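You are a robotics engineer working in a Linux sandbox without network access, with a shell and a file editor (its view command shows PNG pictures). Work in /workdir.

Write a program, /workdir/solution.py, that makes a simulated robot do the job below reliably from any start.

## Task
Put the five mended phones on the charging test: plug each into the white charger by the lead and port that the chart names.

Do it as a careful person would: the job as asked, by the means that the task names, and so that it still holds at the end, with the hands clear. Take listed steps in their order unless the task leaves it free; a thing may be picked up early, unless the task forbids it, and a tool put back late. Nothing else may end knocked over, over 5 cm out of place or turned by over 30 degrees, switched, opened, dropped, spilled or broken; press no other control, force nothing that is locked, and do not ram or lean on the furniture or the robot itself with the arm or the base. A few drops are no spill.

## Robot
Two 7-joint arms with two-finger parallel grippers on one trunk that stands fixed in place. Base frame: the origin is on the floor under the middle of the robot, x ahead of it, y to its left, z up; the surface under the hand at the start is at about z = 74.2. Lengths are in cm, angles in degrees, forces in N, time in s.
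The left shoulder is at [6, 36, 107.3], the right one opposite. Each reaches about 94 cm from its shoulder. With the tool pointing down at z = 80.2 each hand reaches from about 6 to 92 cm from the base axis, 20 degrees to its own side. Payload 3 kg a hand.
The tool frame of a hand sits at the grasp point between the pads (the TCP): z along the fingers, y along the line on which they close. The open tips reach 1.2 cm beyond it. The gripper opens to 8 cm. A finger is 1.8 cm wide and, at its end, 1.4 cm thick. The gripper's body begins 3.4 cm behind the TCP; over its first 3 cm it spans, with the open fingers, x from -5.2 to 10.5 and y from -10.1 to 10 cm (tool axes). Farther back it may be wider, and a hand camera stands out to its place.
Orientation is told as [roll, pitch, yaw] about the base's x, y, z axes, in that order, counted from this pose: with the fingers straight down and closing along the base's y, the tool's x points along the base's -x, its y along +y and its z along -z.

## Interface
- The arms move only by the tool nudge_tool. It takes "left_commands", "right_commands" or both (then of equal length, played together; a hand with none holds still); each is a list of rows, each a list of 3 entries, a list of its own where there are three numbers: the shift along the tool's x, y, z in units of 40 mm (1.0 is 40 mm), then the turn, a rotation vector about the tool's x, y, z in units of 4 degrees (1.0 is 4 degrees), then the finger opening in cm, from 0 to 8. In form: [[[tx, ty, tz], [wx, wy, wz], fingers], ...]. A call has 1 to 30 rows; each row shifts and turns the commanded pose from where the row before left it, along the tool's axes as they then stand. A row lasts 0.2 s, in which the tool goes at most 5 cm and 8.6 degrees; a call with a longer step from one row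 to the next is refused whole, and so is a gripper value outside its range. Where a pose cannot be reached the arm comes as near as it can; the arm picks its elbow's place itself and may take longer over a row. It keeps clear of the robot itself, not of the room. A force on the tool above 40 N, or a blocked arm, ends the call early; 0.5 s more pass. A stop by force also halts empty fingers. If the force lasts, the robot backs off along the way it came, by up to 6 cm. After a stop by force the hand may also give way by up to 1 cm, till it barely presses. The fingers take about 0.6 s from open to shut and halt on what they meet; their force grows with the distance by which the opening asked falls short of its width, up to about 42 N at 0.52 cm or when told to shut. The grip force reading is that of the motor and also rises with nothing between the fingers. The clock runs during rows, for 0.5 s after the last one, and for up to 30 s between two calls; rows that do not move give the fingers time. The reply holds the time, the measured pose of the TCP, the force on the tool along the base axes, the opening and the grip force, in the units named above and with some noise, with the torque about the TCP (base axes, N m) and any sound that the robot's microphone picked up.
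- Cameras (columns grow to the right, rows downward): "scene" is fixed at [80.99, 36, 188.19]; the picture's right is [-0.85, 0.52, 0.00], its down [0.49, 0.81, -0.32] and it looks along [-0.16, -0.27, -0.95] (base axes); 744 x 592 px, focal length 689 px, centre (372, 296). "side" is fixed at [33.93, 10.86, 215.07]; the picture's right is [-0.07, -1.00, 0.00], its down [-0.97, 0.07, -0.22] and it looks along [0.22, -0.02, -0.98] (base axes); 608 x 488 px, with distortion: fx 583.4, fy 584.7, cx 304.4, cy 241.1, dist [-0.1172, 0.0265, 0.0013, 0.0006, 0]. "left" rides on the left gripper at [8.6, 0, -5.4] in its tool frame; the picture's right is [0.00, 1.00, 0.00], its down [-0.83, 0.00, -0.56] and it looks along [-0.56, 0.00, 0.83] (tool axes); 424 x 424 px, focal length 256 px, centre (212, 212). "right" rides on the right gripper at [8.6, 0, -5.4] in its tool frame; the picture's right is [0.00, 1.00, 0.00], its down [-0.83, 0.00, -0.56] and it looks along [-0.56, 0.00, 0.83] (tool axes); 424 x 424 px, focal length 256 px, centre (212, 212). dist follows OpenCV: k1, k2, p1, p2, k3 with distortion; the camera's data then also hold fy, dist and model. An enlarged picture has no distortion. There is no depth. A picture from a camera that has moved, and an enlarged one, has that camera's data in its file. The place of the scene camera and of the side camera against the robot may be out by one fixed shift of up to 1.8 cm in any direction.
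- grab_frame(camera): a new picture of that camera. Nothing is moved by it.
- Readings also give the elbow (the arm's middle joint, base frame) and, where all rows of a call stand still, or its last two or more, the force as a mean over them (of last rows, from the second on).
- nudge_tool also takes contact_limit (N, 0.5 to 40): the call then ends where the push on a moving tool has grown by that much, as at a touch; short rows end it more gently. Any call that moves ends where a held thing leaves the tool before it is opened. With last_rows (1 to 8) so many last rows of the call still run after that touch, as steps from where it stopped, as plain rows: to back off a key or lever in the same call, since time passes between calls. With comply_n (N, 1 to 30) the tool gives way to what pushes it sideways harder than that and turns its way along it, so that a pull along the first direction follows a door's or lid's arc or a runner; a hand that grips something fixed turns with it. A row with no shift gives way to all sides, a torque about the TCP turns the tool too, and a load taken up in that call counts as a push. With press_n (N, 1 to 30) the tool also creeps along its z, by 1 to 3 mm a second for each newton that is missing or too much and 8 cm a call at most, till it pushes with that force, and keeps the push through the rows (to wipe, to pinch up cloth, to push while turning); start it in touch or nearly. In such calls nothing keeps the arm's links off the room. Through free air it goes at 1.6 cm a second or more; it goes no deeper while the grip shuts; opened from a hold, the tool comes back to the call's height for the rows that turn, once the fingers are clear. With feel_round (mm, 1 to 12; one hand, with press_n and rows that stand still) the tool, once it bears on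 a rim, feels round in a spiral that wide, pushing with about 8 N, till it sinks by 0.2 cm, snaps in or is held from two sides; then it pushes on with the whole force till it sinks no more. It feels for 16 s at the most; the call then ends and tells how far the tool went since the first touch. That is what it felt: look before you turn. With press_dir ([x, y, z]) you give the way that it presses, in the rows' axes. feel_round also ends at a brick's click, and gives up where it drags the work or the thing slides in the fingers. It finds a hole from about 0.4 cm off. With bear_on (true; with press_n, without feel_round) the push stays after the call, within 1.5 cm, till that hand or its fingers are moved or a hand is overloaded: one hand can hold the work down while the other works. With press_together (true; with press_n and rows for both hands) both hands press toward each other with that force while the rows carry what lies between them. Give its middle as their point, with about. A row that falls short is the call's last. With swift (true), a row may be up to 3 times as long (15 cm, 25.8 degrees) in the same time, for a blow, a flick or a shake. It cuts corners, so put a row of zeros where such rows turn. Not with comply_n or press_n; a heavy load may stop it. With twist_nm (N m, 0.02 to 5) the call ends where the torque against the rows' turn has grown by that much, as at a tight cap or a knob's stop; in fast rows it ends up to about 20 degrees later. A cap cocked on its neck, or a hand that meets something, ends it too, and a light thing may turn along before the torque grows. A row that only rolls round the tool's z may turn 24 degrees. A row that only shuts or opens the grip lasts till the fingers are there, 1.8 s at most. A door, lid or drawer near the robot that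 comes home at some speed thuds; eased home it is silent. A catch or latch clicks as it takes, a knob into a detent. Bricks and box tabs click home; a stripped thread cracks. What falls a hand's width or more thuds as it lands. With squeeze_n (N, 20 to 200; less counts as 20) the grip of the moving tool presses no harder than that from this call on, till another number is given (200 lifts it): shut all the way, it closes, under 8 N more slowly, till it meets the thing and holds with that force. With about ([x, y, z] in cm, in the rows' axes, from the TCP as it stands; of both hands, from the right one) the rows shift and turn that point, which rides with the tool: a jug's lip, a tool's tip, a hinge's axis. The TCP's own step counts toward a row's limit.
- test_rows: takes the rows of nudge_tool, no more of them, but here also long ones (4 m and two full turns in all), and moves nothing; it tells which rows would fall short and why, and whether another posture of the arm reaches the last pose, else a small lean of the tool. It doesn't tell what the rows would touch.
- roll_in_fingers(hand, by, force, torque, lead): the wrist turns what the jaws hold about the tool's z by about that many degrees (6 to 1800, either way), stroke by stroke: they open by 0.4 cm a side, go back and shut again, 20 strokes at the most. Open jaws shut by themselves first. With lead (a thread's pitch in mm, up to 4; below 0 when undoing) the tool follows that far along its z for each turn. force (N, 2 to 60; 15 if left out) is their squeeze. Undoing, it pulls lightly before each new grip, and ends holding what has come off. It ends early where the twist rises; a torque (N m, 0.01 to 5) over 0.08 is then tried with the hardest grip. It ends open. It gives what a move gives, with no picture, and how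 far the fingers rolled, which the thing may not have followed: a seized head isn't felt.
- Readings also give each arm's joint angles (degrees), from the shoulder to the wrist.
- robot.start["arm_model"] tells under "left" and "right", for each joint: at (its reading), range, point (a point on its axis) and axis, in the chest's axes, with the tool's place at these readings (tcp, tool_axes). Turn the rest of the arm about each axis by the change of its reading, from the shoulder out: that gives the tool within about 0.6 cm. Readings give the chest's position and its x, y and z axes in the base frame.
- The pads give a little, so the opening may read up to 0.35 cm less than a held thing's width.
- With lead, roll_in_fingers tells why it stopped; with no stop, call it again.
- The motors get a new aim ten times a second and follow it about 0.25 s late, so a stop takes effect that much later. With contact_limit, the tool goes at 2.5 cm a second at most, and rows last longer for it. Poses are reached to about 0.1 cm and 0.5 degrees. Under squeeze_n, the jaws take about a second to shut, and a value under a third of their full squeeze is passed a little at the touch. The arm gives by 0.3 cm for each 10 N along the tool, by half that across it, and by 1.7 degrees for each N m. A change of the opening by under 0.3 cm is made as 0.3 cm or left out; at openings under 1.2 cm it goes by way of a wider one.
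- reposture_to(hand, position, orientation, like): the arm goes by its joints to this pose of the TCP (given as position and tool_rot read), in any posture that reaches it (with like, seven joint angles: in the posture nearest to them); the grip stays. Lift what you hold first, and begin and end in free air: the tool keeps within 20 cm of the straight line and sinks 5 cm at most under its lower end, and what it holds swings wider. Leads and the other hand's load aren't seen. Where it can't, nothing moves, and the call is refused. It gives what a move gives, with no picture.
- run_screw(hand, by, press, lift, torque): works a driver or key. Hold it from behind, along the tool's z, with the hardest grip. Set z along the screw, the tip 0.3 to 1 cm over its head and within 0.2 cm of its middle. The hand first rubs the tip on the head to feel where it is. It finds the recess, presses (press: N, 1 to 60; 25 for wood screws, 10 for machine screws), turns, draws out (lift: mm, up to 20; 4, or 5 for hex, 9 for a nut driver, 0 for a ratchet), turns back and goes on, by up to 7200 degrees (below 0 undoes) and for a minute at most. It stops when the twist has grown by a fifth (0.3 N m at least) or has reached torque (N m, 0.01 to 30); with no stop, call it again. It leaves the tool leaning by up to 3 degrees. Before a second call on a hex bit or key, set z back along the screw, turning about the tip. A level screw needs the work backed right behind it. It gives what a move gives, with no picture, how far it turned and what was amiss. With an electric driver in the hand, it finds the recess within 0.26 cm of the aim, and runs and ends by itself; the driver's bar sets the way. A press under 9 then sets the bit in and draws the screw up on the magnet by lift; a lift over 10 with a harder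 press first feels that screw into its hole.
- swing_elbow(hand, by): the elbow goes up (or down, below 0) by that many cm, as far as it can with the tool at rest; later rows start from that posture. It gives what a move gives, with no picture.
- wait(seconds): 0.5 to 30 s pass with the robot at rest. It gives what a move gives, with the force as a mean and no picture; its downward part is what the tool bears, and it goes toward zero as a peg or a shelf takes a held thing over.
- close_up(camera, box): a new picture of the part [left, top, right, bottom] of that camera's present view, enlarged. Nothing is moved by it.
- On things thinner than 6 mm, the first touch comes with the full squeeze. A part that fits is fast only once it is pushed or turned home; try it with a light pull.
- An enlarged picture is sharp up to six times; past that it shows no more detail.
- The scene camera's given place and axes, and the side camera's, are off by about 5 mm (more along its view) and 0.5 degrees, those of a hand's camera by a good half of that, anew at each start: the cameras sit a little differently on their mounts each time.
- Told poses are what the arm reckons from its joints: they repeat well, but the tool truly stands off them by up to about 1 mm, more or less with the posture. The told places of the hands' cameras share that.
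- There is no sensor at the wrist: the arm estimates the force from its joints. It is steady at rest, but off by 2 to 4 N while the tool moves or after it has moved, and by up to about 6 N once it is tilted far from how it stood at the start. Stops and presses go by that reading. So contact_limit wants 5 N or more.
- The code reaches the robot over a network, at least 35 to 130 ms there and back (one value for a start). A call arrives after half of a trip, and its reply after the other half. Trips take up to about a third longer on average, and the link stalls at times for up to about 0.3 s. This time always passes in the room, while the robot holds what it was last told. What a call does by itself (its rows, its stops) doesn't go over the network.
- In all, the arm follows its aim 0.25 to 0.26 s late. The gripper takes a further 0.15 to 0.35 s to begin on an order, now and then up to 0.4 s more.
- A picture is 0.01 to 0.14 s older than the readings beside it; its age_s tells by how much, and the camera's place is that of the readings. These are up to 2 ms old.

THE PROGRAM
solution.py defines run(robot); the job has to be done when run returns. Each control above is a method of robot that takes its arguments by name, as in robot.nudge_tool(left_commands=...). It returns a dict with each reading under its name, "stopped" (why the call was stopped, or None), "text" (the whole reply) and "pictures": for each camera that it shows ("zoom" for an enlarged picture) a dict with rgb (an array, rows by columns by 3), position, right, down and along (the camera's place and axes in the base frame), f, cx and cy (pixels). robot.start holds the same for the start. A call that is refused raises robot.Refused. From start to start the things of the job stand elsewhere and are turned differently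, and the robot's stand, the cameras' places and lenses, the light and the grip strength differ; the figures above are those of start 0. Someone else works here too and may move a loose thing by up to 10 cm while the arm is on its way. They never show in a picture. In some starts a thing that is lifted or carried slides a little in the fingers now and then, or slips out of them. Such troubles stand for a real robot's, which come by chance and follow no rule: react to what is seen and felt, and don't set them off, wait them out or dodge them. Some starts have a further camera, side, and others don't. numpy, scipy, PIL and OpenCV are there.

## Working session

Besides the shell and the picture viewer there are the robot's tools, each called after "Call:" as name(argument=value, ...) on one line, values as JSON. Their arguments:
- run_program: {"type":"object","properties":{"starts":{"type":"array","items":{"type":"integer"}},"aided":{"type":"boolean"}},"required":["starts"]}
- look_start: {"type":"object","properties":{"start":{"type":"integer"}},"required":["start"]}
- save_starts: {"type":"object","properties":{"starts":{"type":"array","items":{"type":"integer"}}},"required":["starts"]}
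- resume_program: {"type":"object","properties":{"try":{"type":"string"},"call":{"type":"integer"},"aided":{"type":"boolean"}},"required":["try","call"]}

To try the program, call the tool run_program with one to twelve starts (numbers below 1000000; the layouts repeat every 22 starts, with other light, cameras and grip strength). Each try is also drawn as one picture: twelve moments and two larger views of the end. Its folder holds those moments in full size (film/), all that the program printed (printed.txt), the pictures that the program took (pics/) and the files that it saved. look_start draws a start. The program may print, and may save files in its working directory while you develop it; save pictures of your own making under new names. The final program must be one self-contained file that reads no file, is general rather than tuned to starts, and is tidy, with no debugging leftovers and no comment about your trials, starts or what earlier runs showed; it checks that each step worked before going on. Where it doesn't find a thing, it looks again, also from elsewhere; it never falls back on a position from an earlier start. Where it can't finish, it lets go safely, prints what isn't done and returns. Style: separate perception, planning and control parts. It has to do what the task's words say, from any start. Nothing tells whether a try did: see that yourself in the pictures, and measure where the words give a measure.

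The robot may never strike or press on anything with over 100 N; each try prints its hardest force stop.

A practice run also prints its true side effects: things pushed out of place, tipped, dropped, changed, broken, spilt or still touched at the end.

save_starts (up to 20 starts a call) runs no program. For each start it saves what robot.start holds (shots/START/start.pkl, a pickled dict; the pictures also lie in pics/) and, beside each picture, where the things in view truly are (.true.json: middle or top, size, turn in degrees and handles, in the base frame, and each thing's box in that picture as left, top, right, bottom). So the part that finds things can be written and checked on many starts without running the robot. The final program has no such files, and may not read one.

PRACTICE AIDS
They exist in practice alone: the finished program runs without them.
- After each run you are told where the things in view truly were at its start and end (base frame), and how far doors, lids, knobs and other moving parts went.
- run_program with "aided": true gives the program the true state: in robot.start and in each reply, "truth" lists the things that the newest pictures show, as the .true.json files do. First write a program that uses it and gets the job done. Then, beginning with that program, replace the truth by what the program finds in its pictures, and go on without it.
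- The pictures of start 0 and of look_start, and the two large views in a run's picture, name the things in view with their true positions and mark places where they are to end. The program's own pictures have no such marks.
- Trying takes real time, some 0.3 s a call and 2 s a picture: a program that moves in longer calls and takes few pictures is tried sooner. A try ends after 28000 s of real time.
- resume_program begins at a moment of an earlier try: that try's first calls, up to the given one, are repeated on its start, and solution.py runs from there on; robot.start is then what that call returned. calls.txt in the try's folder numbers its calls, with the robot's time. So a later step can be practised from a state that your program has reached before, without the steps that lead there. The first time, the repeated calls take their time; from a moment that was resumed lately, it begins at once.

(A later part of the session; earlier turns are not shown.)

```bash
cd /workdir; cat src/d_leads.py src/e_close.py
```

```text
class Tinted:
    """A view in which one lead stands out.

    level is higher on the lead than beside it; solid tells whether a pixel could be the lead.
    """

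    def __init__(self, view, colour):
        self.view = view
        wanted = chroma(colour)
        self.white = abs(wanted) < 0.2
        if self.white:
            least = view.smooth.min(axis=-1)
            self.level = 6 * np.log(view.smooth.max(axis=-1) + 0.04)
            self.solid = (ramp(least / np.percentile(least[::4, ::4], 93), 0.5, 0.72)
                          * ramp(np.abs(view.colour), 0.22, 0.14))
        else:
            turned = view.colour / np.complex64(wanted)
            share = np.maximum(turned.real - 0.8 * np.abs(turned.imag), 0)
            self.level, self.solid = 3.5 * share, ramp(share, 0.3, 0.55)

    def read(self, image, points):
        return sample(image, self.view.pixels(points))

    def step(self, inside, outside):
        """How clearly, from -1 to 1, the lead is at the first points and not at the second."""
        rise = np.tanh(self.read(self.level, inside) - self.read(self.level, outside))
        return np.minimum(rise, self.read(self.solid, inside))

    def ridge(self, xy, heading, z):
        """How clearly a cord runs through those places with those headings."""
        aside = heading_vector(heading + 90)
        left, right = (np.maximum(*(self.step(lift(xy + 0.06 * way, z), lift(xy + gap * way, z))
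                                    for gap in (0.26, 0.4))) for way in (aside, -aside))
        return np.minimum(2 * np.minimum(left, right), (left + right) / 2)


@dataclass
class Plug:
    """A plug as it lies: the middle of its body, where it points, and how well it was seen."""
    kind: PlugKind
    xy: np.ndarray
    heading: float
    score: float
    on_edge: bool = False

    def ahead(self, distance):
        return self.xy + distance * heading_vector(self.heading)

    @property
    def tail(self):
        return self.ahead(-self.kind.length / 2 - STRAIN_RELIEF)


def plug_outline(kind, gap):
    """Pairs of points just inside and outside of a plug's body, as (ahead, left)."""
    long, wide = kind.length / 2, kind.width / 2
    pairs = [((long - gap, 0), (long + kind.metal + 0.25, 0))] * 2
    for side in (-1, 1):
        pairs += [((a, side * (wide - gap)), (a, side * (wide + gap)))
                  for a in np.linspace(0.25 - long, long - 0.25, 6)]
        pairs += [((gap - long, side * c), (-gap - long, side * max(c, 0.38)))
                  for c in wide - np.array([0.22, 0.18, 0.14])]
        pairs += [((long - gap, side * (wide - 0.16)), (long + gap, side * (wide - 0.08)))]
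    return np.array(pairs).transpose(1, 0, 2)


def plug_match(tinted, kind, poses, foot, gap):
    """How well a level plug with its underside at foot fits at each pose (x, y, heading)."""
    xy, heading, top = poses[:, :2], poses[:, 2], foot + kind.height
    inside, outside = (placed(points, xy, heading) for points in plug_outline(kind, gap))
    flank = np.sum((outside - inside) * (tinted.view.position[:2] - inside), axis=-1) > 0
    edge = np.maximum(*(tinted.step(lift(inside, rim), lift(outside, rim)).mean(axis=1)
                        for rim in (top - 0.05, np.where(flank, foot + 0.15, top - 0.05))))
    face = grid(span(0.35, 0.175) * kind.length, span(0.25, 0.25) * kind.width)
    filled = tinted.read(tinted.solid, lift(placed(face, xy, heading), top)).mean(axis=1)
    behind = placed(np.array([[-kind.length / 2 - a, 0] for a in (0.7, 1.0, 1.3)]), xy, heading)
    cord = tinted.ridge(behind, heading[:, None], foot + kind.height / 2).mean(axis=1)
    return 0.85 * edge + 0.15 * cord - (1 - filled)


def fit_plug(tinted, kind, xy, foot, reach=0.4, heading=0.0, turn=180.0):
    """The plug of that kind that fits best near a place and a heading."""
    def match(gap):
        return lambda poses: plug_match(tinted, kind, poses, foot, gap)

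    pixel = np.linalg.norm(lift(xy, foot) - tinted.view.position) / tinted.view.focal
    rough, _ = climb(match(0.2), [*xy, heading], [[(reach, 0.27), (reach, 0.27), (turn, 12)]])
    pose, score = climb(match(np.clip(2 * pixel, 0.07, 0.1)), rough,
                        [[(0.24, 0.06), (0.24, 0.06), (8, 4)], [(0.06, 0.02), (0.06, 0.02), (3, 1)]])
    return Plug(kind, pose[:2], wrap(pose[2]), score)


def fit_loose_plug(tinted, kind, xy, heading):
    """The plug that fits best on the table near a place and a heading, flat or on its edge.

    Two cords side by side are as wide as a plug on its edge, but they go on beyond its nose.
    """
    flat, *others = (fit_plug(tinted, shape, xy, MAT_Z, 0.8, heading, 12) for shape in kind.shapes)
    fits = [flat]
    for narrow in others:
        onward = trace_cord(tinted, narrow.ahead(kind.length / 2), narrow.heading, 3.0)
        doubt = 0.1 + 0.1 * np.sum(onward[2:, 3] > 0.25)
        fits.append(replace(narrow, kind=kind, score=narrow.score - doubt, on_edge=True))
    return max(fits, key=lambda plug: plug.score)


def trace_cord(tinted, start, heading, length=CORD_LENGTH):
    """Follow a cord from one end; gives rows of (x, y, heading, clearness), CORD_STEP apart."""
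    z = MAT_Z + CORD_THICKNESS / 2
    turns = np.array([0, -4, 4, -9, 9, -16, 16, -26, 26])
    first = placed(grid(np.zeros(1), span(0.5, 0.1)), start, np.float64(heading))
    paths = np.column_stack([first, np.full(len(first), heading), np.ones(len(first))])[:, None]
    scores = -2 * np.abs(span(0.5, 0.1))
    best, best_score = paths[len(paths) // 2], 0.0
    while len(paths) and paths.shape[1] * CORD_STEP < length:
        headings = paths[:, -1, 2, None] + turns
        places = paths[:, -1, None, :2] + CORD_STEP * heading_vector(headings)
        clear = tinted.ridge(places, headings, z) * tinted.view.shows(lift(places, z))
        totals = (scores[:, None] + np.maximum(clear, 0) - 0.25 - (turns / 32) ** 2).ravel()
        steps = np.dstack([places, headings, clear]).reshape(-1, 4)
        order = np.argsort(-totals)
        _, distinct = np.unique(np.round(steps[order, :3] / (0.12, 0.12, 8)), axis=0, return_index=True)
        order = order[np.sort(distinct)[:150]]
        paths = np.concatenate([paths[order // len(turns)], steps[order, None]], axis=1)
        alive = paths[:, -6:, 3].max(axis=1) > 0.3
        paths, scores = paths[alive], totals[order][alive]
        if len(paths) and scores[0] > best_score:
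            best, best_score = paths[0], scores[0]
    return best


def fit_cord(tinted, xy, heading):
    """The place and heading of the cord that passes near a place, and how clear it is."""
    def clearness(shifts):
        headings = heading + shifts[:, 1]
        middles = xy + shifts[:, :1] * heading_vector(heading + 90)
        line = placed(grid(span(0.9, 0.3), np.zeros(1)), middles, headings)
        return tinted.ridge(line, headings[:, None], MAT_Z + CORD_THICKNESS / 2).mean(axis=1)

    (aside, turn), score = climb(clearness, np.zeros(2), [[(0.9, 0.05), (24, 3)]])
    return xy + aside * heading_vector(heading + 90), heading + turn, score


def plug_candidates(plan, tinted, free):
    """Places of a plan where something as thick and as short as a plug has the lead's colour."""
    level, solid = (tinted.read(image, lift(plan.xy, plan.z)) for image in (tinted.level, tinted.solid))
    thick = cv2.morphologyEx(level, cv2.MORPH_OPEN, disc(0.5 * plan.scale))
    long = np.max([cv2.morphologyEx(thick, cv2.MORPH_OPEN, stroke(5 * plan.scale, heading))
                   for heading in np.arange(0, 180, 22.5)], axis=0)
    bump = blur(np.tanh(thick - long) * solid * free, 0.4 * plan.scale)
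    peaks = np.argwhere((bump > 0.12) & (bump == cv2.dilate(bump, disc(1.2 * plan.scale))))
    peaks = peaks[np.argsort(-bump[peaks[:, 0], peaks[:, 1]])[:10]]
    return plan.places(peaks[:, ::-1])


def find_plugs(plan, tinted, free, kinds):
    """The loose plugs of one lead, at most one of each of those kinds."""
    options = {kind: [(0.82, None)] for kind in kinds}
    for xy, kind in product(plug_candidates(plan, tinted, free), kinds):
        rough = max((fit_plug(tinted, shape, xy, MAT_Z, 0.8) for shape in kind.shapes), key=lambda plug: plug.score)
        if rough.score > 0.5 and plan.read(np.float32(free), rough.xy) > 0:
            ways = [fit_loose_plug(tinted, kind, rough.xy, rough.heading + turn) for turn in (0, 180)]
            for way in ways:
                if way.score > max(0.5, *(other.score - 0.2 for other in ways)):
                    cord = trace_cord(tinted, way.tail, way.heading + 180, 6.0)
                    options[kind].append((way.score + 0.04 * np.sum(cord[1:11, 3] > 0.25), way))

    def merit(choice):
        places = [plug.xy for _, plug in choice if plug]
        apart = all(np.linalg.norm(a - b) > 1.3 for a, b in combinations(places, 2))
        return apart * sum(worth for worth, _ in choice)

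    return {plug.kind: plug for _, plug in max(product(*options.values()), key=merit) if plug}


@dataclass(eq=False)
class Lead:
    """A row of the chart; plugged holds the port that each end has been put into."""
    colour: np.ndarray
    phone: int
    socket: np.ndarray
    plugged: dict = field(default_factory=dict)

    def port(self, kind, station):
        if kind in self.plugged:
            return self.plugged[kind]
        return self.socket if kind is LARGE else lift(station.phones[self.phone].front, SMALL.port_z)

    def curl(self, station):
        """1 if the cord has to turn left on its way from the charger to the phone, and -1 if right."""
        return -1 if station.local(self.port(SMALL, station))[1] > station.local(self.socket)[1] + 1 else 1

    def anchor(self, kind, station):
        """Where the cord leaves an end that is plugged in."""
        return self.plugged[kind] - lift((kind.length + STRAIN_RELIEF) * heading_vector(station.heading), 0)


def match_chart(rows, station, glyphs, sockets):
    """Give each row of the chart its phone, by colour, and its port, by the printed number."""
    unlike = np.array([[abs(chroma(row[0]) - chroma(phone.colour)) for phone in station.phones] for row in rows])
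    alike = np.array([[row[2] @ sign for sign in glyphs] for row in rows])
    order, phones = optimize.linear_sum_assignment(unlike)
    _, ports = optimize.linear_sum_assignment(-alike)
    if unlike[order, phones].max() > 0.17 or np.sort(alike[order, ports])[1] < 0.8:
        raise Trouble("the chart does not match the phones and the charger")
    return [Lead(row[1], phone, sockets[port]) for row, phone, port in zip(rows, phones, ports)]


def fixed_boxes(station, leads):
    """The rack, the charger, its feet and the plugs in their ports, as (far, near, right, left, top)."""
    boxes = [(far, near, -half, half, top) for (far, near, half), top in
             ((RACK, PHONE_TOP), (CHARGER, CHARGER_TOP), (CHARGER_FEET, MAT_Z + 0.5))]
    for lead in leads:
        for kind, port in lead.plugged.items():
            out, aside = station.local(port)
            boxes.append((out, out + kind.length + STRAIN_RELIEF, aside - 0.8, aside + 0.8, port[2] + 0.4))
    return boxes


def open_ground(plan, station, leads):
    """Where a plan shows the table itself, and not what is fixed on it or the shut fingers."""
    view, points = plan.view, lift(plan.xy, plan.z)
    free = plan.seen.copy()
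    for box in fixed_boxes(station, leads):
        for z in np.linspace(plan.z, CHARGER_TOP, 5) if box[-1] == CHARGER_TOP else box[-1:]:
            free &= station.gaps(box, view.at_height(points, z))[..., 0] > 0.45
    rays = (points - view.position) @ view.axes.T @ CAMERA_AXES
    _, y, z = np.moveaxis(CAMERA_PLACE + rays * (0.9 - CAMERA_PLACE[0]) / np.minimum(rays[..., :1], -1e-3), -1, 0)
    return free & ((z > 1.3) | (np.abs(y) > 2.1 - 0.4 * z))


class Scene:
    """How the leads lie.

    plugs, cords and hidden are kept by (lead, kind) for the loose ends. A cord has rows of
    (x, y, heading toward the plug, clearness, length to the plug), and hidden has such rows
    for where it does not show. clutter has the points of each lead, and lengths tells how far
    along the cord they are from the large plug, where that is known.
    """

    def __init__(self, view, station, leads):
        corners = station.place(np.array([50, 50, -10, -10]), np.array([-42, 48, -42, 48]))
        plan = Plan(view, MAT_Z + 0.5, corners.min(axis=0), corners.max(axis=0), 10)
        free = open_ground(plan, station, leads)
        self.plugs, self.cords, self.hidden, self.clutter, self.lengths = {}, {}, {}, {}, {}
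        for lead in leads:
            self.add(lead, Tinted(view, lead.colour), plan, free, station)

    def add(self, lead, tinted, plan, free, station):
        z = MAT_Z + CORD_THICKNESS / 2
        loose = [kind for kind in KINDS if kind not in lead.plugged]
        plugs = find_plugs(plan, tinted, free, loose) if loose else {}
        traces = {kind: trace_cord(tinted, plug.tail, plug.heading + 180) for kind, plug in plugs.items()}
        for kind in lead.plugged:
            start = tinted.view.at_height(lead.anchor(kind, station), z)
            traces[kind] = trace_cord(tinted, start[:2], station.heading + 180)
        for kind in loose:
            if kind in plugs:
                self.plugs[lead, kind] = plugs[kind]
                rows = traces[kind]
                cord = np.column_stack([rows + (0, 0, 180, 0), CORD_STEP * np.arange(len(rows))])
            else:
                rows = traces.get(other_end(kind), np.empty((0, 4)))
                cord = np.column_stack([rows, CORD_LENGTH - CORD_STEP * np.arange(len(rows))])
            fine = np.linspace(cord[:-1], cord[1:], 5, endpoint=False).reshape(-1, 5)
            self.cords[lead, kind] = cord
            self.hidden[lead, kind] = fine[tinted.read(tinted.solid, lift(fine, z)) < 0.3] if len(fine) else fine
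        patches = [(np.empty((0, 2)), np.nan)]
        for kind, rows in traces.items():
            pieces = placed(grid(span(0.17, 0.17), span(0.15, 0.15)), rows[:, :2], rows[:, 2])
            patches += [(piece, from_large(kind, CORD_STEP * index)) for index, piece in enumerate(pieces)]
        for kind, plug in plugs.items():
            body = grid(np.arange(-kind.length / 2, kind.length / 2 + kind.metal, 0.2), span(kind.width / 2, 0.2))
            patches.append((placed(body, plug.xy, plug.heading), from_large(kind, 0.0)))
        if not tinted.white:
            xy = plan.xy[::2, ::2]
            mask = (tinted.read(tinted.solid, lift(xy, plan.z)) > 0.9) & free[::2, ::2]
            patches += [(xy[blob[:, 1], blob[:, 0]], np.nan) for blob in blobs(mask, 12)]
        self.clutter[lead] = np.vstack([points for points, _ in patches])
        self.lengths[lead] = np.concatenate([np.full(len(points), length) for points, length in patches])

    def others(self, lead, among=None):
        """The points of all leads but this one."""
        points = [self.clutter[other] for other in among or self.clutter if other is not lead]
        return np.vstack([np.empty((0, 2)), *points])

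    def bend(self, lead, kind):
        """How far the middle of a cord turns left on its way to the small plug; 0 if that doesn't show."""
        cord = self.cords[lead, kind]
        middle = cord[np.abs(cord[:, 4] - CORD_LENGTH / 2) < 5]
        if len(middle) < 14:
            return 0.0
        near, far = middle[np.argsort(middle[:, 4])[[0, -1]], 2]
        return far - near if kind is LARGE else near - far

    def kink(self, lead, kind):
        """How far from its plug the near half of a cord bends most sharply."""
        cord = self.cords[lead, kind]
        near = cord[cord[:, 4] < CORD_LENGTH / 2 - 2]
        return near[3 + np.argmax(np.abs(near[6:, 2] - near[:-6, 2])), 4] if len(near) > 6 else 0.0

    def burden(self, lead, kind):
        """About how many unfinished leads lie on this one; those near its plug count most."""
        hidden = self.hidden[lead, kind]
        unfinished = [other for other in self.clutter if len(other.plugged) < len(KINDS)]
        covered = hidden[distances(hidden[:, :2], self.others(lead, unfinished)) < 0.4]
        return min(ramp(covered[:, 4], 28, 14).sum() / 4, 3)


def port_outline(size, gap):
    """Pairs of points just inside and outside of a port's opening, as (left, up)."""
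    wide, high = np.array(size) / 2
    pairs = []
    for side in (-1, 1):
        pairs += [((c, side * (high - gap)), (c, side * (high + gap)))
                  for c in np.linspace(-0.85, 0.85, 8) * wide]
        pairs += [((side * (wide - gap), h), (side * (wide + gap), h))
                  for h in np.linspace(-0.6, 0.6, 5) * high]
    return np.array(pairs).transpose(1, 0, 2)


def fit_port(views, kind, near, heading):
    """The middle of a port, and the fit in the poorest view; its distance needs two views."""
    depth = len(views) > 1
    walls = [log_grey(view.smooth) + 1.5 * np.abs(view.colour) for view in views]
    axes = Rotation.from_euler("z", heading, degrees=True).as_matrix().T
    sight = (near - views[0].position) @ axes.T
    ways = np.array([sight / sight[0] @ axes, axes[1], axes[2]])

    def match(size, gap):
        inside, outside = port_outline(size, gap) @ axes[1:]

        def score(shifts):
            middles = (near + shifts @ ways)[:, None]
            return np.array([np.tanh(3 * (sample(wall, view.pixels(middles + outside))
                                          - sample(wall, view.pixels(middles + inside)))).mean(axis=1)
                             for view, wall in zip(views, walls)])
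        return score

    fits = []
    for size in kind.ports:
        rough, fine = match(size, 0.09), match(size, 0.035)
        shift, _ = climb(lambda s: rough(s).sum(axis=0), np.zeros(3),
                         [[(2.0 * depth, 0.25), (0.8, 0.08), (0.72, 0.08)]])
        shift, _ = climb(lambda s: fine(s).sum(axis=0), shift,
                         [[(0.4 * depth, 0.05), (0.1, 0.02), (0.1, 0.02)], [(0, 1), (0.02, 0.01), (0.02, 0.01)]])
        fits.append((near + shift @ ways, fine(shift[None]).min()))
    return max(fits, key=lambda fit: fit[1])


def covers_port(view, colour, port, heading):
    """Whether a phone's own colour shows where its port was, as it does when the phone has come nearer."""
    across = placed(grid(np.zeros(1), span(0.3, 0.1)), port, np.float64(heading))
    patch = [lift(across, port[2] + up) for up in span(0.1, 0.05)]
    return np.mean(chroma(sample(view.smooth, view.pixels(patch))) / chroma(colour)).real > 0.2


def held_outline(kind):
    """Points on the edges of a plug that show between the fingers, the way across each, and points of its top."""
    long, wide, high = kind.length / 2, kind.width / 2, kind.height / 2
    beside_cord = np.outer([-1, 1], np.linspace(0.34, wide - 0.18, 4)).ravel()
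    flanks = np.repeat([-wide, wide], 4)
    edges = np.array([np.column_stack(np.broadcast_arrays(*edge)) for edge in (
        (long - 0.05, np.linspace(0.25 - wide, wide - 0.25, 8), high),
        (-long, beside_cord, high - 0.03), (-long, beside_cord, -high),
        (-long, flanks, np.tile(np.linspace(0.18 - high, high - 0.18, 4), 2)))])
    across = np.zeros(edges.shape)
    across[:3, :, 2], across[3, :, 1] = 1, 1
    return edges, across, grid(np.linspace(0.45 - long, long - 0.4, 9), span(0.4, 0.4) * wide, [high])


def fit_held_plug(views, kind, usual, level):
    """The middle of the plug between the fingers, the pitch and roll that would level it, and the fit.

    The views are in the tool's frame, with different things behind the plug, so that only its
    own edges show in all of them; no edge crosses its top. usual is its expected middle, and
    level has its expected axes as rows.
    """
    edges, across, top = held_outline(kind)
    sight = (usual - views[0].position) @ level.T * (1, 0, 1)
    sight /= np.linalg.norm(sight)
    ways = np.array([sight, (-sight[2], 0, sight[0]), (0, 1, 0)])
    images = [np.log(blur(view.rgb, 1.5) + 0.08) for view in views]
    slopes = [cv2.morphologyEx(image, cv2.MORPH_GRADIENT, disc(5)).sum(axis=-1) for image in images]
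    lines = [cv2.dilate(ramp(slope, 0.2, 0.45), disc(9)) for slope in slopes]

    def read(maps, points, poses):
        turns = Rotation.from_euler("yx", poses[:, 3:], degrees=True).as_matrix()
        posed = usual + ((poses[:, :3] @ ways)[:, None] + points.reshape(-1, 3) @ turns) @ level
        return np.array([sample(image, view.pixels(posed)) for view, image in zip(views, maps)])

    def steps(poses, gap):
        change = read(images, edges + gap * across, poses) - read(images, edges - gap * across, poses)
        return np.abs(change).sum(axis=-1).reshape(len(views), len(poses), *edges.shape[:2])

    def sharpness(poses):
        return np.tanh(5 * np.maximum(steps(poses, 0.028).min(axis=0) - 0.05, 0)).mean(axis=2)

    def clutter(poses):
        shown = ramp(poses[:, 3], -14, -5)
        return shown * read(lines, top, poses).mean(axis=2).max(axis=0) + (1 - shown) * 0.15

    def merit(poses):
        unusual = np.sqrt(1 + 4 * np.sum((poses / (0.3, 0.5, 0.3, 9, 25)) ** 2, axis=1))
        outline = np.tanh(1.2 * steps(poses, 0.09).max(axis=0)).mean(axis=2) @ (0.21, 0, 0.27, 0.12)
        return sharpness(poses) @ (0.3, 0.25, 0.3, 0.15) + outline - clutter(poses) - 0.05 * unusual

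    stages = [[(1.0, 0.25), (0.72, 0.04), (0, 1), (32, 2), (0, 1)],
              [(0.2, 0.1), (0.04, 0.02), (0.12, 0.03), (2, 1), (4, 2)],
              [(0.1, 0.05), (0.02, 0.01), (0.02, 0.02), (1, 0.5), (2, 2)]]
    fits = []
    for roll in sorted(span(42, 7), key=abs):
        fits.append(climb(merit, [0, 0, 0, 0, roll], stages))
        if fits[0][1] > 1.2:
            break
    pose = max(fits, key=lambda fit: fit[1])[0][None]
    return usual + pose[0, :2] @ ways[:2] @ level, pose[0, 3:], sharpness(pose)[0, :3].mean() - clutter(pose)[0]


def find_gap(view, station, lead, kind):
    """The plug at a port and how far it stands out, or draws its phone out; None if no plug shows there."""
    port, ahead = lead.plugged[kind], heading_vector(station.heading)
    face, drawn = port[:2], -np.inf
    if kind is SMALL:
        face = find_phone_front(view, station.phones[lead.phone].colour, face, station.heading)
        if face is None:
            return None
        drawn = station.local(face)[0] - 0.8
    plug = fit_plug(Tinted(view, lead.colour), kind, face - (kind.length / 2 + 0.2) * ahead,
                    port[2] - kind.height / 2, 0.55, station.heading, 0)
    return (plug, max((face - plug.xy) @ ahead - kind.length / 2, drawn)) if plug.score > 0.35 else None
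```

```bash
cd /workdir; sed -n 1,345p src/f_plan.py
```

```text
# ========================================================================== planning

GRASP_PITCH = -15.0
MOST_ROLL = 22.0
CORD_OPENING = 1.4
FINGER_THICKNESS = 1.45
STAGE = 5.0
STANDOFF = 2.6
SLIDE_HEIGHT = 2.5
TRAVEL_Z = PHONE_TOP + 5.0
CLEAR_Z = PHONE_TOP + 14.0
HANGING_Z = MAT_Z + CORD_LENGTH + 4.5


@dataclass(frozen=True)
class Pose:
    """A pose of the TCP; a negative pitch tilts the fingers the way that the yaw points."""
    position: np.ndarray
    pitch: float
    yaw: float
    roll: float = 0.0

    @property
    def axes(self):
        return tool_axes(self.pitch, self.yaw, self.roll)

    @property
    def along(self):
        pitch = np.radians(self.pitch)
        return lift(-np.sin(pitch) * heading_vector(self.yaw), -np.cos(pitch))

    def shifted(self, shift):
        return replace(self, position=self.position + shift)

    def moved(self, ahead=0.0, left=0.0, up=0.0):
        """Shifted level along and across its own yaw, and upward."""
        return self.shifted(lift(ahead * heading_vector(self.yaw) + left * heading_vector(self.yaw + 90), up))

    def toward(self, heading, distance):
        return self.shifted(lift(distance * heading_vector(heading), 0))

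    def at(self, z):
        return replace(self, position=lift(self.position, z))


REST = {"left": Pose(np.array([32.0, 37.0, 138.0]), 0.0, 0.0),
        "right": Pose(np.array([32.0, -45.0, 138.0]), 0.0, 0.0)}
READY = {"left": Pose(np.array([35.0, 30.0, 102.0]), 0.0, 0.0),
         "right": Pose(np.array([35.0, -36.0, 102.0]), 0.0, 0.0)}


def touch_height(pitch):
    """How far above a surface the TCP is when the finger tips touch it."""
    return 1.2 * np.cos(np.radians(pitch)) + 0.9 * abs(np.sin(np.radians(pitch)))


def hold_of(kind):
    """Where the middle of a plug's body lies from the TCP, ahead and up, when held to plug in."""
    return 1.62 - kind.length / 2, kind.height / 2 - touch_height(GRASP_PITCH) - 0.06


def usual_middle(kind):
    """The same place in the tool's frame."""
    ahead, up = hold_of(kind)
    return np.array([ahead, 0, up]) @ tool_axes(GRASP_PITCH, 0.0)


def plug_grasp(kind, middle, heading):
    """The pose that holds a level plug, whose body has that middle, for plugging in."""
    ahead, up = hold_of(kind)
    return Pose(np.asarray(middle), GRASP_PITCH, heading).moved(-ahead, up=-up)


def seated_grasp(kind, port, heading):
    return plug_grasp(kind, port, heading).moved(-kind.length / 2)


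@dataclass(frozen=True)
class Hold:
    """How a plug sits in the fingers: its middle in the tool's frame, and the pitch and roll that level it."""
    kind: PlugKind
    middle: np.ndarray
    pitch: float
    roll: float

    @property
    def is_askew(self):
        """Whether the hand cannot turn far enough at a port to make up for it."""
        return not -18 < self.pitch - GRASP_PITCH < 28 or abs(self.roll) > MOST_ROLL + 2

    def tip(self, pose):
        """Where the end of its metal is with the hand at a pose."""
        ahead = tool_axes(self.pitch, 0.0, self.roll)[0]
        return pose.position + pose.axes @ (self.middle + (self.kind.length / 2 + self.kind.metal) * ahead)

    def pointing(self, tip, heading):
        """The pose that points it along a heading, as level as the hand may, with the end of its metal at tip."""
        pose = Pose(tip, self.pitch, heading, np.clip(self.roll, -MOST_ROLL, MOST_ROLL))
        return pose.shifted(tip - self.tip(pose))


@dataclass(frozen=True)
class Grip:
    """How the hand stands to what it takes: its pitch, its turn, and how far back the TCP is."""
    pitch: float
    turn: float
    back: float

    def pose(self, xy, heading):
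        return Pose(lift(xy, MAT_Z + touch_height(self.pitch)), self.pitch, heading + self.turn).moved(-self.back)


CARRYING_GRIPS = [Grip(pitch, turn, -1.2 * np.sin(np.radians(pitch)))
                  for turn in (0.0, 180.0) for pitch in (GRASP_PITCH, 0.0)]


def plugging_grip(kind):
    return Grip(GRASP_PITCH, 0.0, hold_of(kind)[0])


class Linkage:
    """The joints of one arm. Postures are rows of seven angles, and many are worked at once."""

    def __init__(self, model, chest):
        self.zero, self.stops, self.lines = (np.array(model[name], float) for name in ("at", "range", "axis"))
        self.points, self.tcp = (np.add(model[name], chest) for name in ("point", "tcp"))
        self.tool = np.transpose(model["tool_axes"])

    def place(self, postures):
        """The points and the axes of the joints, the TCP, and the tool's axes."""
        turn, shift = np.tile(np.eye(3), (len(postures), 1, 1)), 0
        points, lines = [], []
        for point, line, angles in zip(self.points, self.lines, (postures - self.zero).T):
            points.append(turn @ point + shift)
            lines.append(turn @ line)
            turn = turn @ Rotation.from_rotvec(np.outer(angles, line), degrees=True).as_matrix()
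            shift = points[-1] - turn @ point
        return np.stack(points, axis=1), np.stack(lines, axis=1), turn @ self.tcp + shift, turn @ self.tool

    def follow(self, postures, path):
        """The postures at each pose of a path; like the robot, it moves the joints as little as it can."""
        trail = [postures]
        for pose in path:
            points, lines, tcp, tool = self.place(trail[-1])
            rates = np.concatenate([np.cross(lines, tcp[:, None] - points) / 100, lines], axis=2)
            turn = Rotation.from_matrix(pose.axes @ tool.transpose(0, 2, 1)).as_rotvec()
            miss = np.hstack([(pose.position - tcp) / 100, turn])[..., None]
            steps = rates @ np.linalg.solve(rates.transpose(0, 2, 1) @ rates + 1e-4 * np.eye(6), miss)
            trail.append(trail[-1] + np.clip(np.degrees(steps[..., 0]), -20, 20))
        return np.array(trail)

    def elbows(self, trail):
        return self.place(trail.reshape(-1, 7))[0][:, 3].reshape(*trail.shape[:-1], 3)

    def slack(self, trail):
        """How many degrees the joint that is nearest to a stop has left."""
        return np.minimum(trail - self.stops[:, 0], self.stops[:, 1] - trail).min(axis=-1)


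class Reach:
    """What each arm can get to, with its wrist's turn between the stops and its elbow off the wall."""

    UPPER_ARM, FOREARM, WRIST_OFFSET, HAND, ELBOW_RADIUS = 32.65, 39.25, 8.8, 20.7, 12.5

    def __init__(self, start):
        self.arms = {hand: Linkage(start["arm_model"][hand], start["chest position"]) for hand in HANDS}
        self.shoulders = {hand: arm.points[0] for hand, arm in self.arms.items()}
        self.senses = {hand: np.sign(arm.lines[[0, 2, 6], 2]) for hand, arm in self.arms.items()}
        self.stops = {hand: self.senses[hand][2] * arm.stops[6] for hand, arm in self.arms.items()}
        self.wall = self.shoulders["left"][1] + 18

    def wrist(self, hand, pose):
        return pose.position - self.HAND * pose.along - self.shoulders[hand]

    def elbow_room(self, hand, pose):
        """How far the elbow, which leans back when the hand is high and near, keeps from the left wall."""
        ahead, left, up = np.moveaxis(self.wrist(hand, pose), -1, 0)
        level = np.hypot(ahead, left)
        stretch = np.hypot(level - self.WRIST_OFFSET, up)
        cosine = (stretch ** 2 + self.UPPER_ARM ** 2 - self.FOREARM ** 2) / (2 * self.UPPER_ARM * stretch)
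        lean = self.UPPER_ARM * np.cos(np.arcsin(up / stretch) + np.arccos(np.clip(cosine, -1, 1)))
        return self.wall - self.ELBOW_RADIUS - self.shoulders[hand][1] - lean * np.clip(2 * left / level, -1, 1)

    def twist(self, hand, pose):
        """How far the wrist is turned from the middle of its range, and the yaw of that middle."""
        wrist = self.wrist(hand, pose)
        middle = np.degrees(np.arctan2(wrist[..., 1], wrist[..., 0])) + self.stops[hand].mean()
        return wrap(pose.yaw - middle), middle

    def yaw(self, hand, pose):
        """The pose's yaw, counted so that the wrist passes no stop between any two of them."""
        return sum(self.twist(hand, pose))

    def margin(self, hand, pose):
        """Room to spare in cm, with 4 degrees at the wrist counted as one; below 0 out of reach."""
        wrist, along = self.wrist(hand, pose), pose.along
        depth = np.sum(wrist * along, axis=-1)
        across = np.linalg.norm(wrist - depth[..., None] * along, axis=-1)
        turn = np.ptp(self.stops[hand]) / 2 - np.abs(self.twist(hand, pose)[0])
        resting = REST[HANDS[1 - HANDS.index(hand)]].position
        apart = np.linalg.norm(self.shoulders[hand] + wrist - resting, axis=-1)
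        slack = self.UPPER_ARM + self.FOREARM - np.hypot(depth, across - self.WRIST_OFFSET)
        return np.minimum.reduce([slack, turn / 4, apart - 30, self.elbow_room(hand, pose) + 2])

    def path(self, hand, poses, stride):
        """The way from the first pose through the others, a stride at a time."""
        corners = np.array([[*pose.position, pose.pitch, self.yaw(hand, pose), pose.roll] for pose in poses])
        path = []
        for start, end in zip(corners, corners[1:]):
            count = max(np.linalg.norm((end - start)[:3]) / stride, np.linalg.norm((end - start)[3:]) / 7.5, 1)
            path += [Pose(point[:3], *point[3:]) for point in np.linspace(start, end, int(np.ceil(count)) + 1)[1:]]
        return path

    def trail(self, hand, postures, poses):
        return self.arms[hand].follow(np.atleast_2d(postures), self.path(hand, poses, 3.0))

    def wall_room(self, hand, trail):
        """How far the elbow keeps from the wall all along each trail of postures."""
        return self.wall - self.ELBOW_RADIUS - self.arms[hand].elbows(trail)[..., 1].max(axis=0)

    def strain(self, hand, trail):
        """How near each trail of postures comes to the wall and to the joints' stops; 0 if it keeps well off."""
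        slack = self.arms[hand].slack(trail).min(axis=0)
        return 2 * np.maximum(4 - self.wall_room(hand, trail), 0) + np.maximum(12 - slack, 0) / 3

    def best_posture(self, hand, now, poses):
        """The posture to take up at the first pose, coming from the present one, to go on through the others."""
        arm, bearing = self.arms[hand], heading_of(self.wrist(hand, poses[0]))
        turns = [(bearing - swivel, swivel, self.yaw(hand, poses[0]) - bearing) for swivel in span(100, 10)]
        seeds = np.tile([0, 10, 0, 100, 0, 70, 0.0], (len(turns), 1))
        seeds[:, [0, 2, 6]] = self.senses[hand] * turns
        postures = arm.follow(seeds, poses[:1] * 20)[-1]
        trail = self.trail(hand, postures, poses)
        cost = self.strain(hand, trail) + 0.7 * self.strain(hand, np.linspace(now, postures, 12)[1:])
        cost += 0.01 * np.linalg.norm(postures - now, axis=1) + 0.02 * np.abs(trail[..., 2]).mean(axis=0)
        cost += 9 * np.linalg.norm(arm.place(postures)[2] - poses[0].position, axis=1)
        return postures[np.argmin(cost - 0.25 * arm.elbows(trail)[..., 2].mean(axis=0))]

    def best_hand(self, pose, liked=None):
        return max(HANDS, key=lambda hand: min(self.margin(hand, pose), 6) + (hand == liked))


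def box_points(xs, ys, zs):
    return grid(*(np.linspace(a, b, int(abs(b - a) / 1.5) + 2) for a, b in (xs, ys, zs)))


HAND_POINTS = np.vstack([
    box_points((-0.9, 0.9), (-2.7, 2.7), (1.2, 0)),
    box_points((-1.3, 1.3), (-3.9, 3.9), (-1.5, -3.4)),
    box_points((-1.9, 1.9), (-10.2, 10.2), (-3.4, -4.5)),
    box_points((-3.2, 3.2), (-10.2, 10.2), (-5.5, -7)),
    box_points((-5.2, -2.5), (-1.7, 1.7), (-3.8, -6.5)),
    box_points((6.8, 11.8), (-2.2, 2.2), (-3.8, -6.5)),
    grid(np.array([-9, 9]), np.array([-9, 9]), np.array([-21])),
])


def obstacles(station, leads):
    """The boxes that the hand must not meet, with the rack's feet, the chart, the wall and the next bench."""
    boxes = fixed_boxes(station, leads)
    boxes += [(*RACK[:2], -RACK[2] - 2, RACK[2] + 2, MAT_Z + 0.8), (-99, RACK[0] + 3, -99, 99, 150),
              (-99, 99, LEFT_WALL - 3, 99, 150), (-99, 23, -99, -38, MAT_Z + 3.5)]
    for out, aside in station.local([phone.front for phone in station.phones]):
        boxes.append((0, out, aside - 3.2, aside + 3.2, PHONE_TOP))
    return boxes


def loop_boxes(station, leads):
    """The boxes in which the cords of these leads hang once both of their ends are plugged in."""
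    boxes = []
    for lead in leads:
        right, left = sorted(station.local(lead.port(kind, station))[1] for kind in KINDS)
        spread = max(1, 4 - (left - right) / 2)
        boxes += [(0, near, right - spread, left + spread, MAT_Z + height)
                  for near, height in ((9, 6.3), (13, 4.8), (21, 2.8))]
    return boxes


def hand_fits(station, boxes, pose):
    points = pose.position + HAND_POINTS @ pose.axes.T
    tops = np.reshape(boxes, (-1, 5))[:, -1]
    return np.all((station.gaps(boxes, points) > 0.6) | (points[:, 2:] > tops + 0.35))


def widest_opening(station, leads, pose):
    """How far fingers that are down at the table can open without meeting what is fixed on it."""
    room = station.gaps(fixed_boxes(station, leads), pose.position).min()
    return float(np.clip(2 * (room - FINGER_THICKNESS - 0.7), 3.4, 7.5))


def grounded(station, pose, opening):
    """A pose made for the mat, lowered to the table if the open fingers are beyond the mat's edge."""
    half = opening / 2 + FINGER_THICKNESS
    tips = placed(grid(span(1.2, 1.2), span(half, half)), pose.position, np.float64(pose.yaw))
    return pose.moved(up=-MAT_THICKNESS * (station.local(tips)[:, 0].min() > MAT_EDGE))


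def finger_room(scene, lead, length, xy, heading, width, opening):
    """How far the cords and plugs round a grasp, that far along a lead, keep from the patch that the fingers sweep."""
    axes = np.column_stack([heading_vector(heading), heading_vector(heading + 90)])
    own, others = (np.abs((points - xy) @ axes) for points in (scene.clutter[lead], scene.others(lead)))
    grasped = width / 2 + np.where(np.abs(scene.lengths[lead] - length) > 5, 0.2, 0.65)
    points = np.vstack([own[own[:, 1] > grasped], others])
    return np.max(points - (1.0, opening / 2 + FINGER_THICKNESS), axis=1).min(initial=9)


def crowding(room):
    return 40 * ramp(room, 0.1, -0.6) + 2 * ramp(room, 1.0, 0.1)


@dataclass
class Step:
    """Take a lead at xy and plug it in, or lay it down at goal.

    by_cord is how far behind the plug it is taken; way has the poses that lay the rest of it,
    and low tells that it is only slid along.
    """
    cost: float
    lead: Lead
    kind: PlugKind
    hand: str
    grip: Grip
    xy: np.ndarray
    heading: float
    by_cord: float = 0.0
    goal: Pose = None
    way: tuple = ()
    low: bool = False

    @property
    def grasp(self):
        return self.grip.pose(self.xy, self.heading)

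    @property
    def can_hang(self):
        return self.by_cord <= 4.5

    def dearer(self, extra, **changes):
        return replace(self, cost=self.cost + extra, **changes)

    def route(self, start, station):
        """The poses from the table to above the goal, or toward the port.

        A lead that is to be laid out is lifted till it hangs free. A plug that hangs from its
        cord is taken beyond the goal, so that it lands first and is drawn straight.
```

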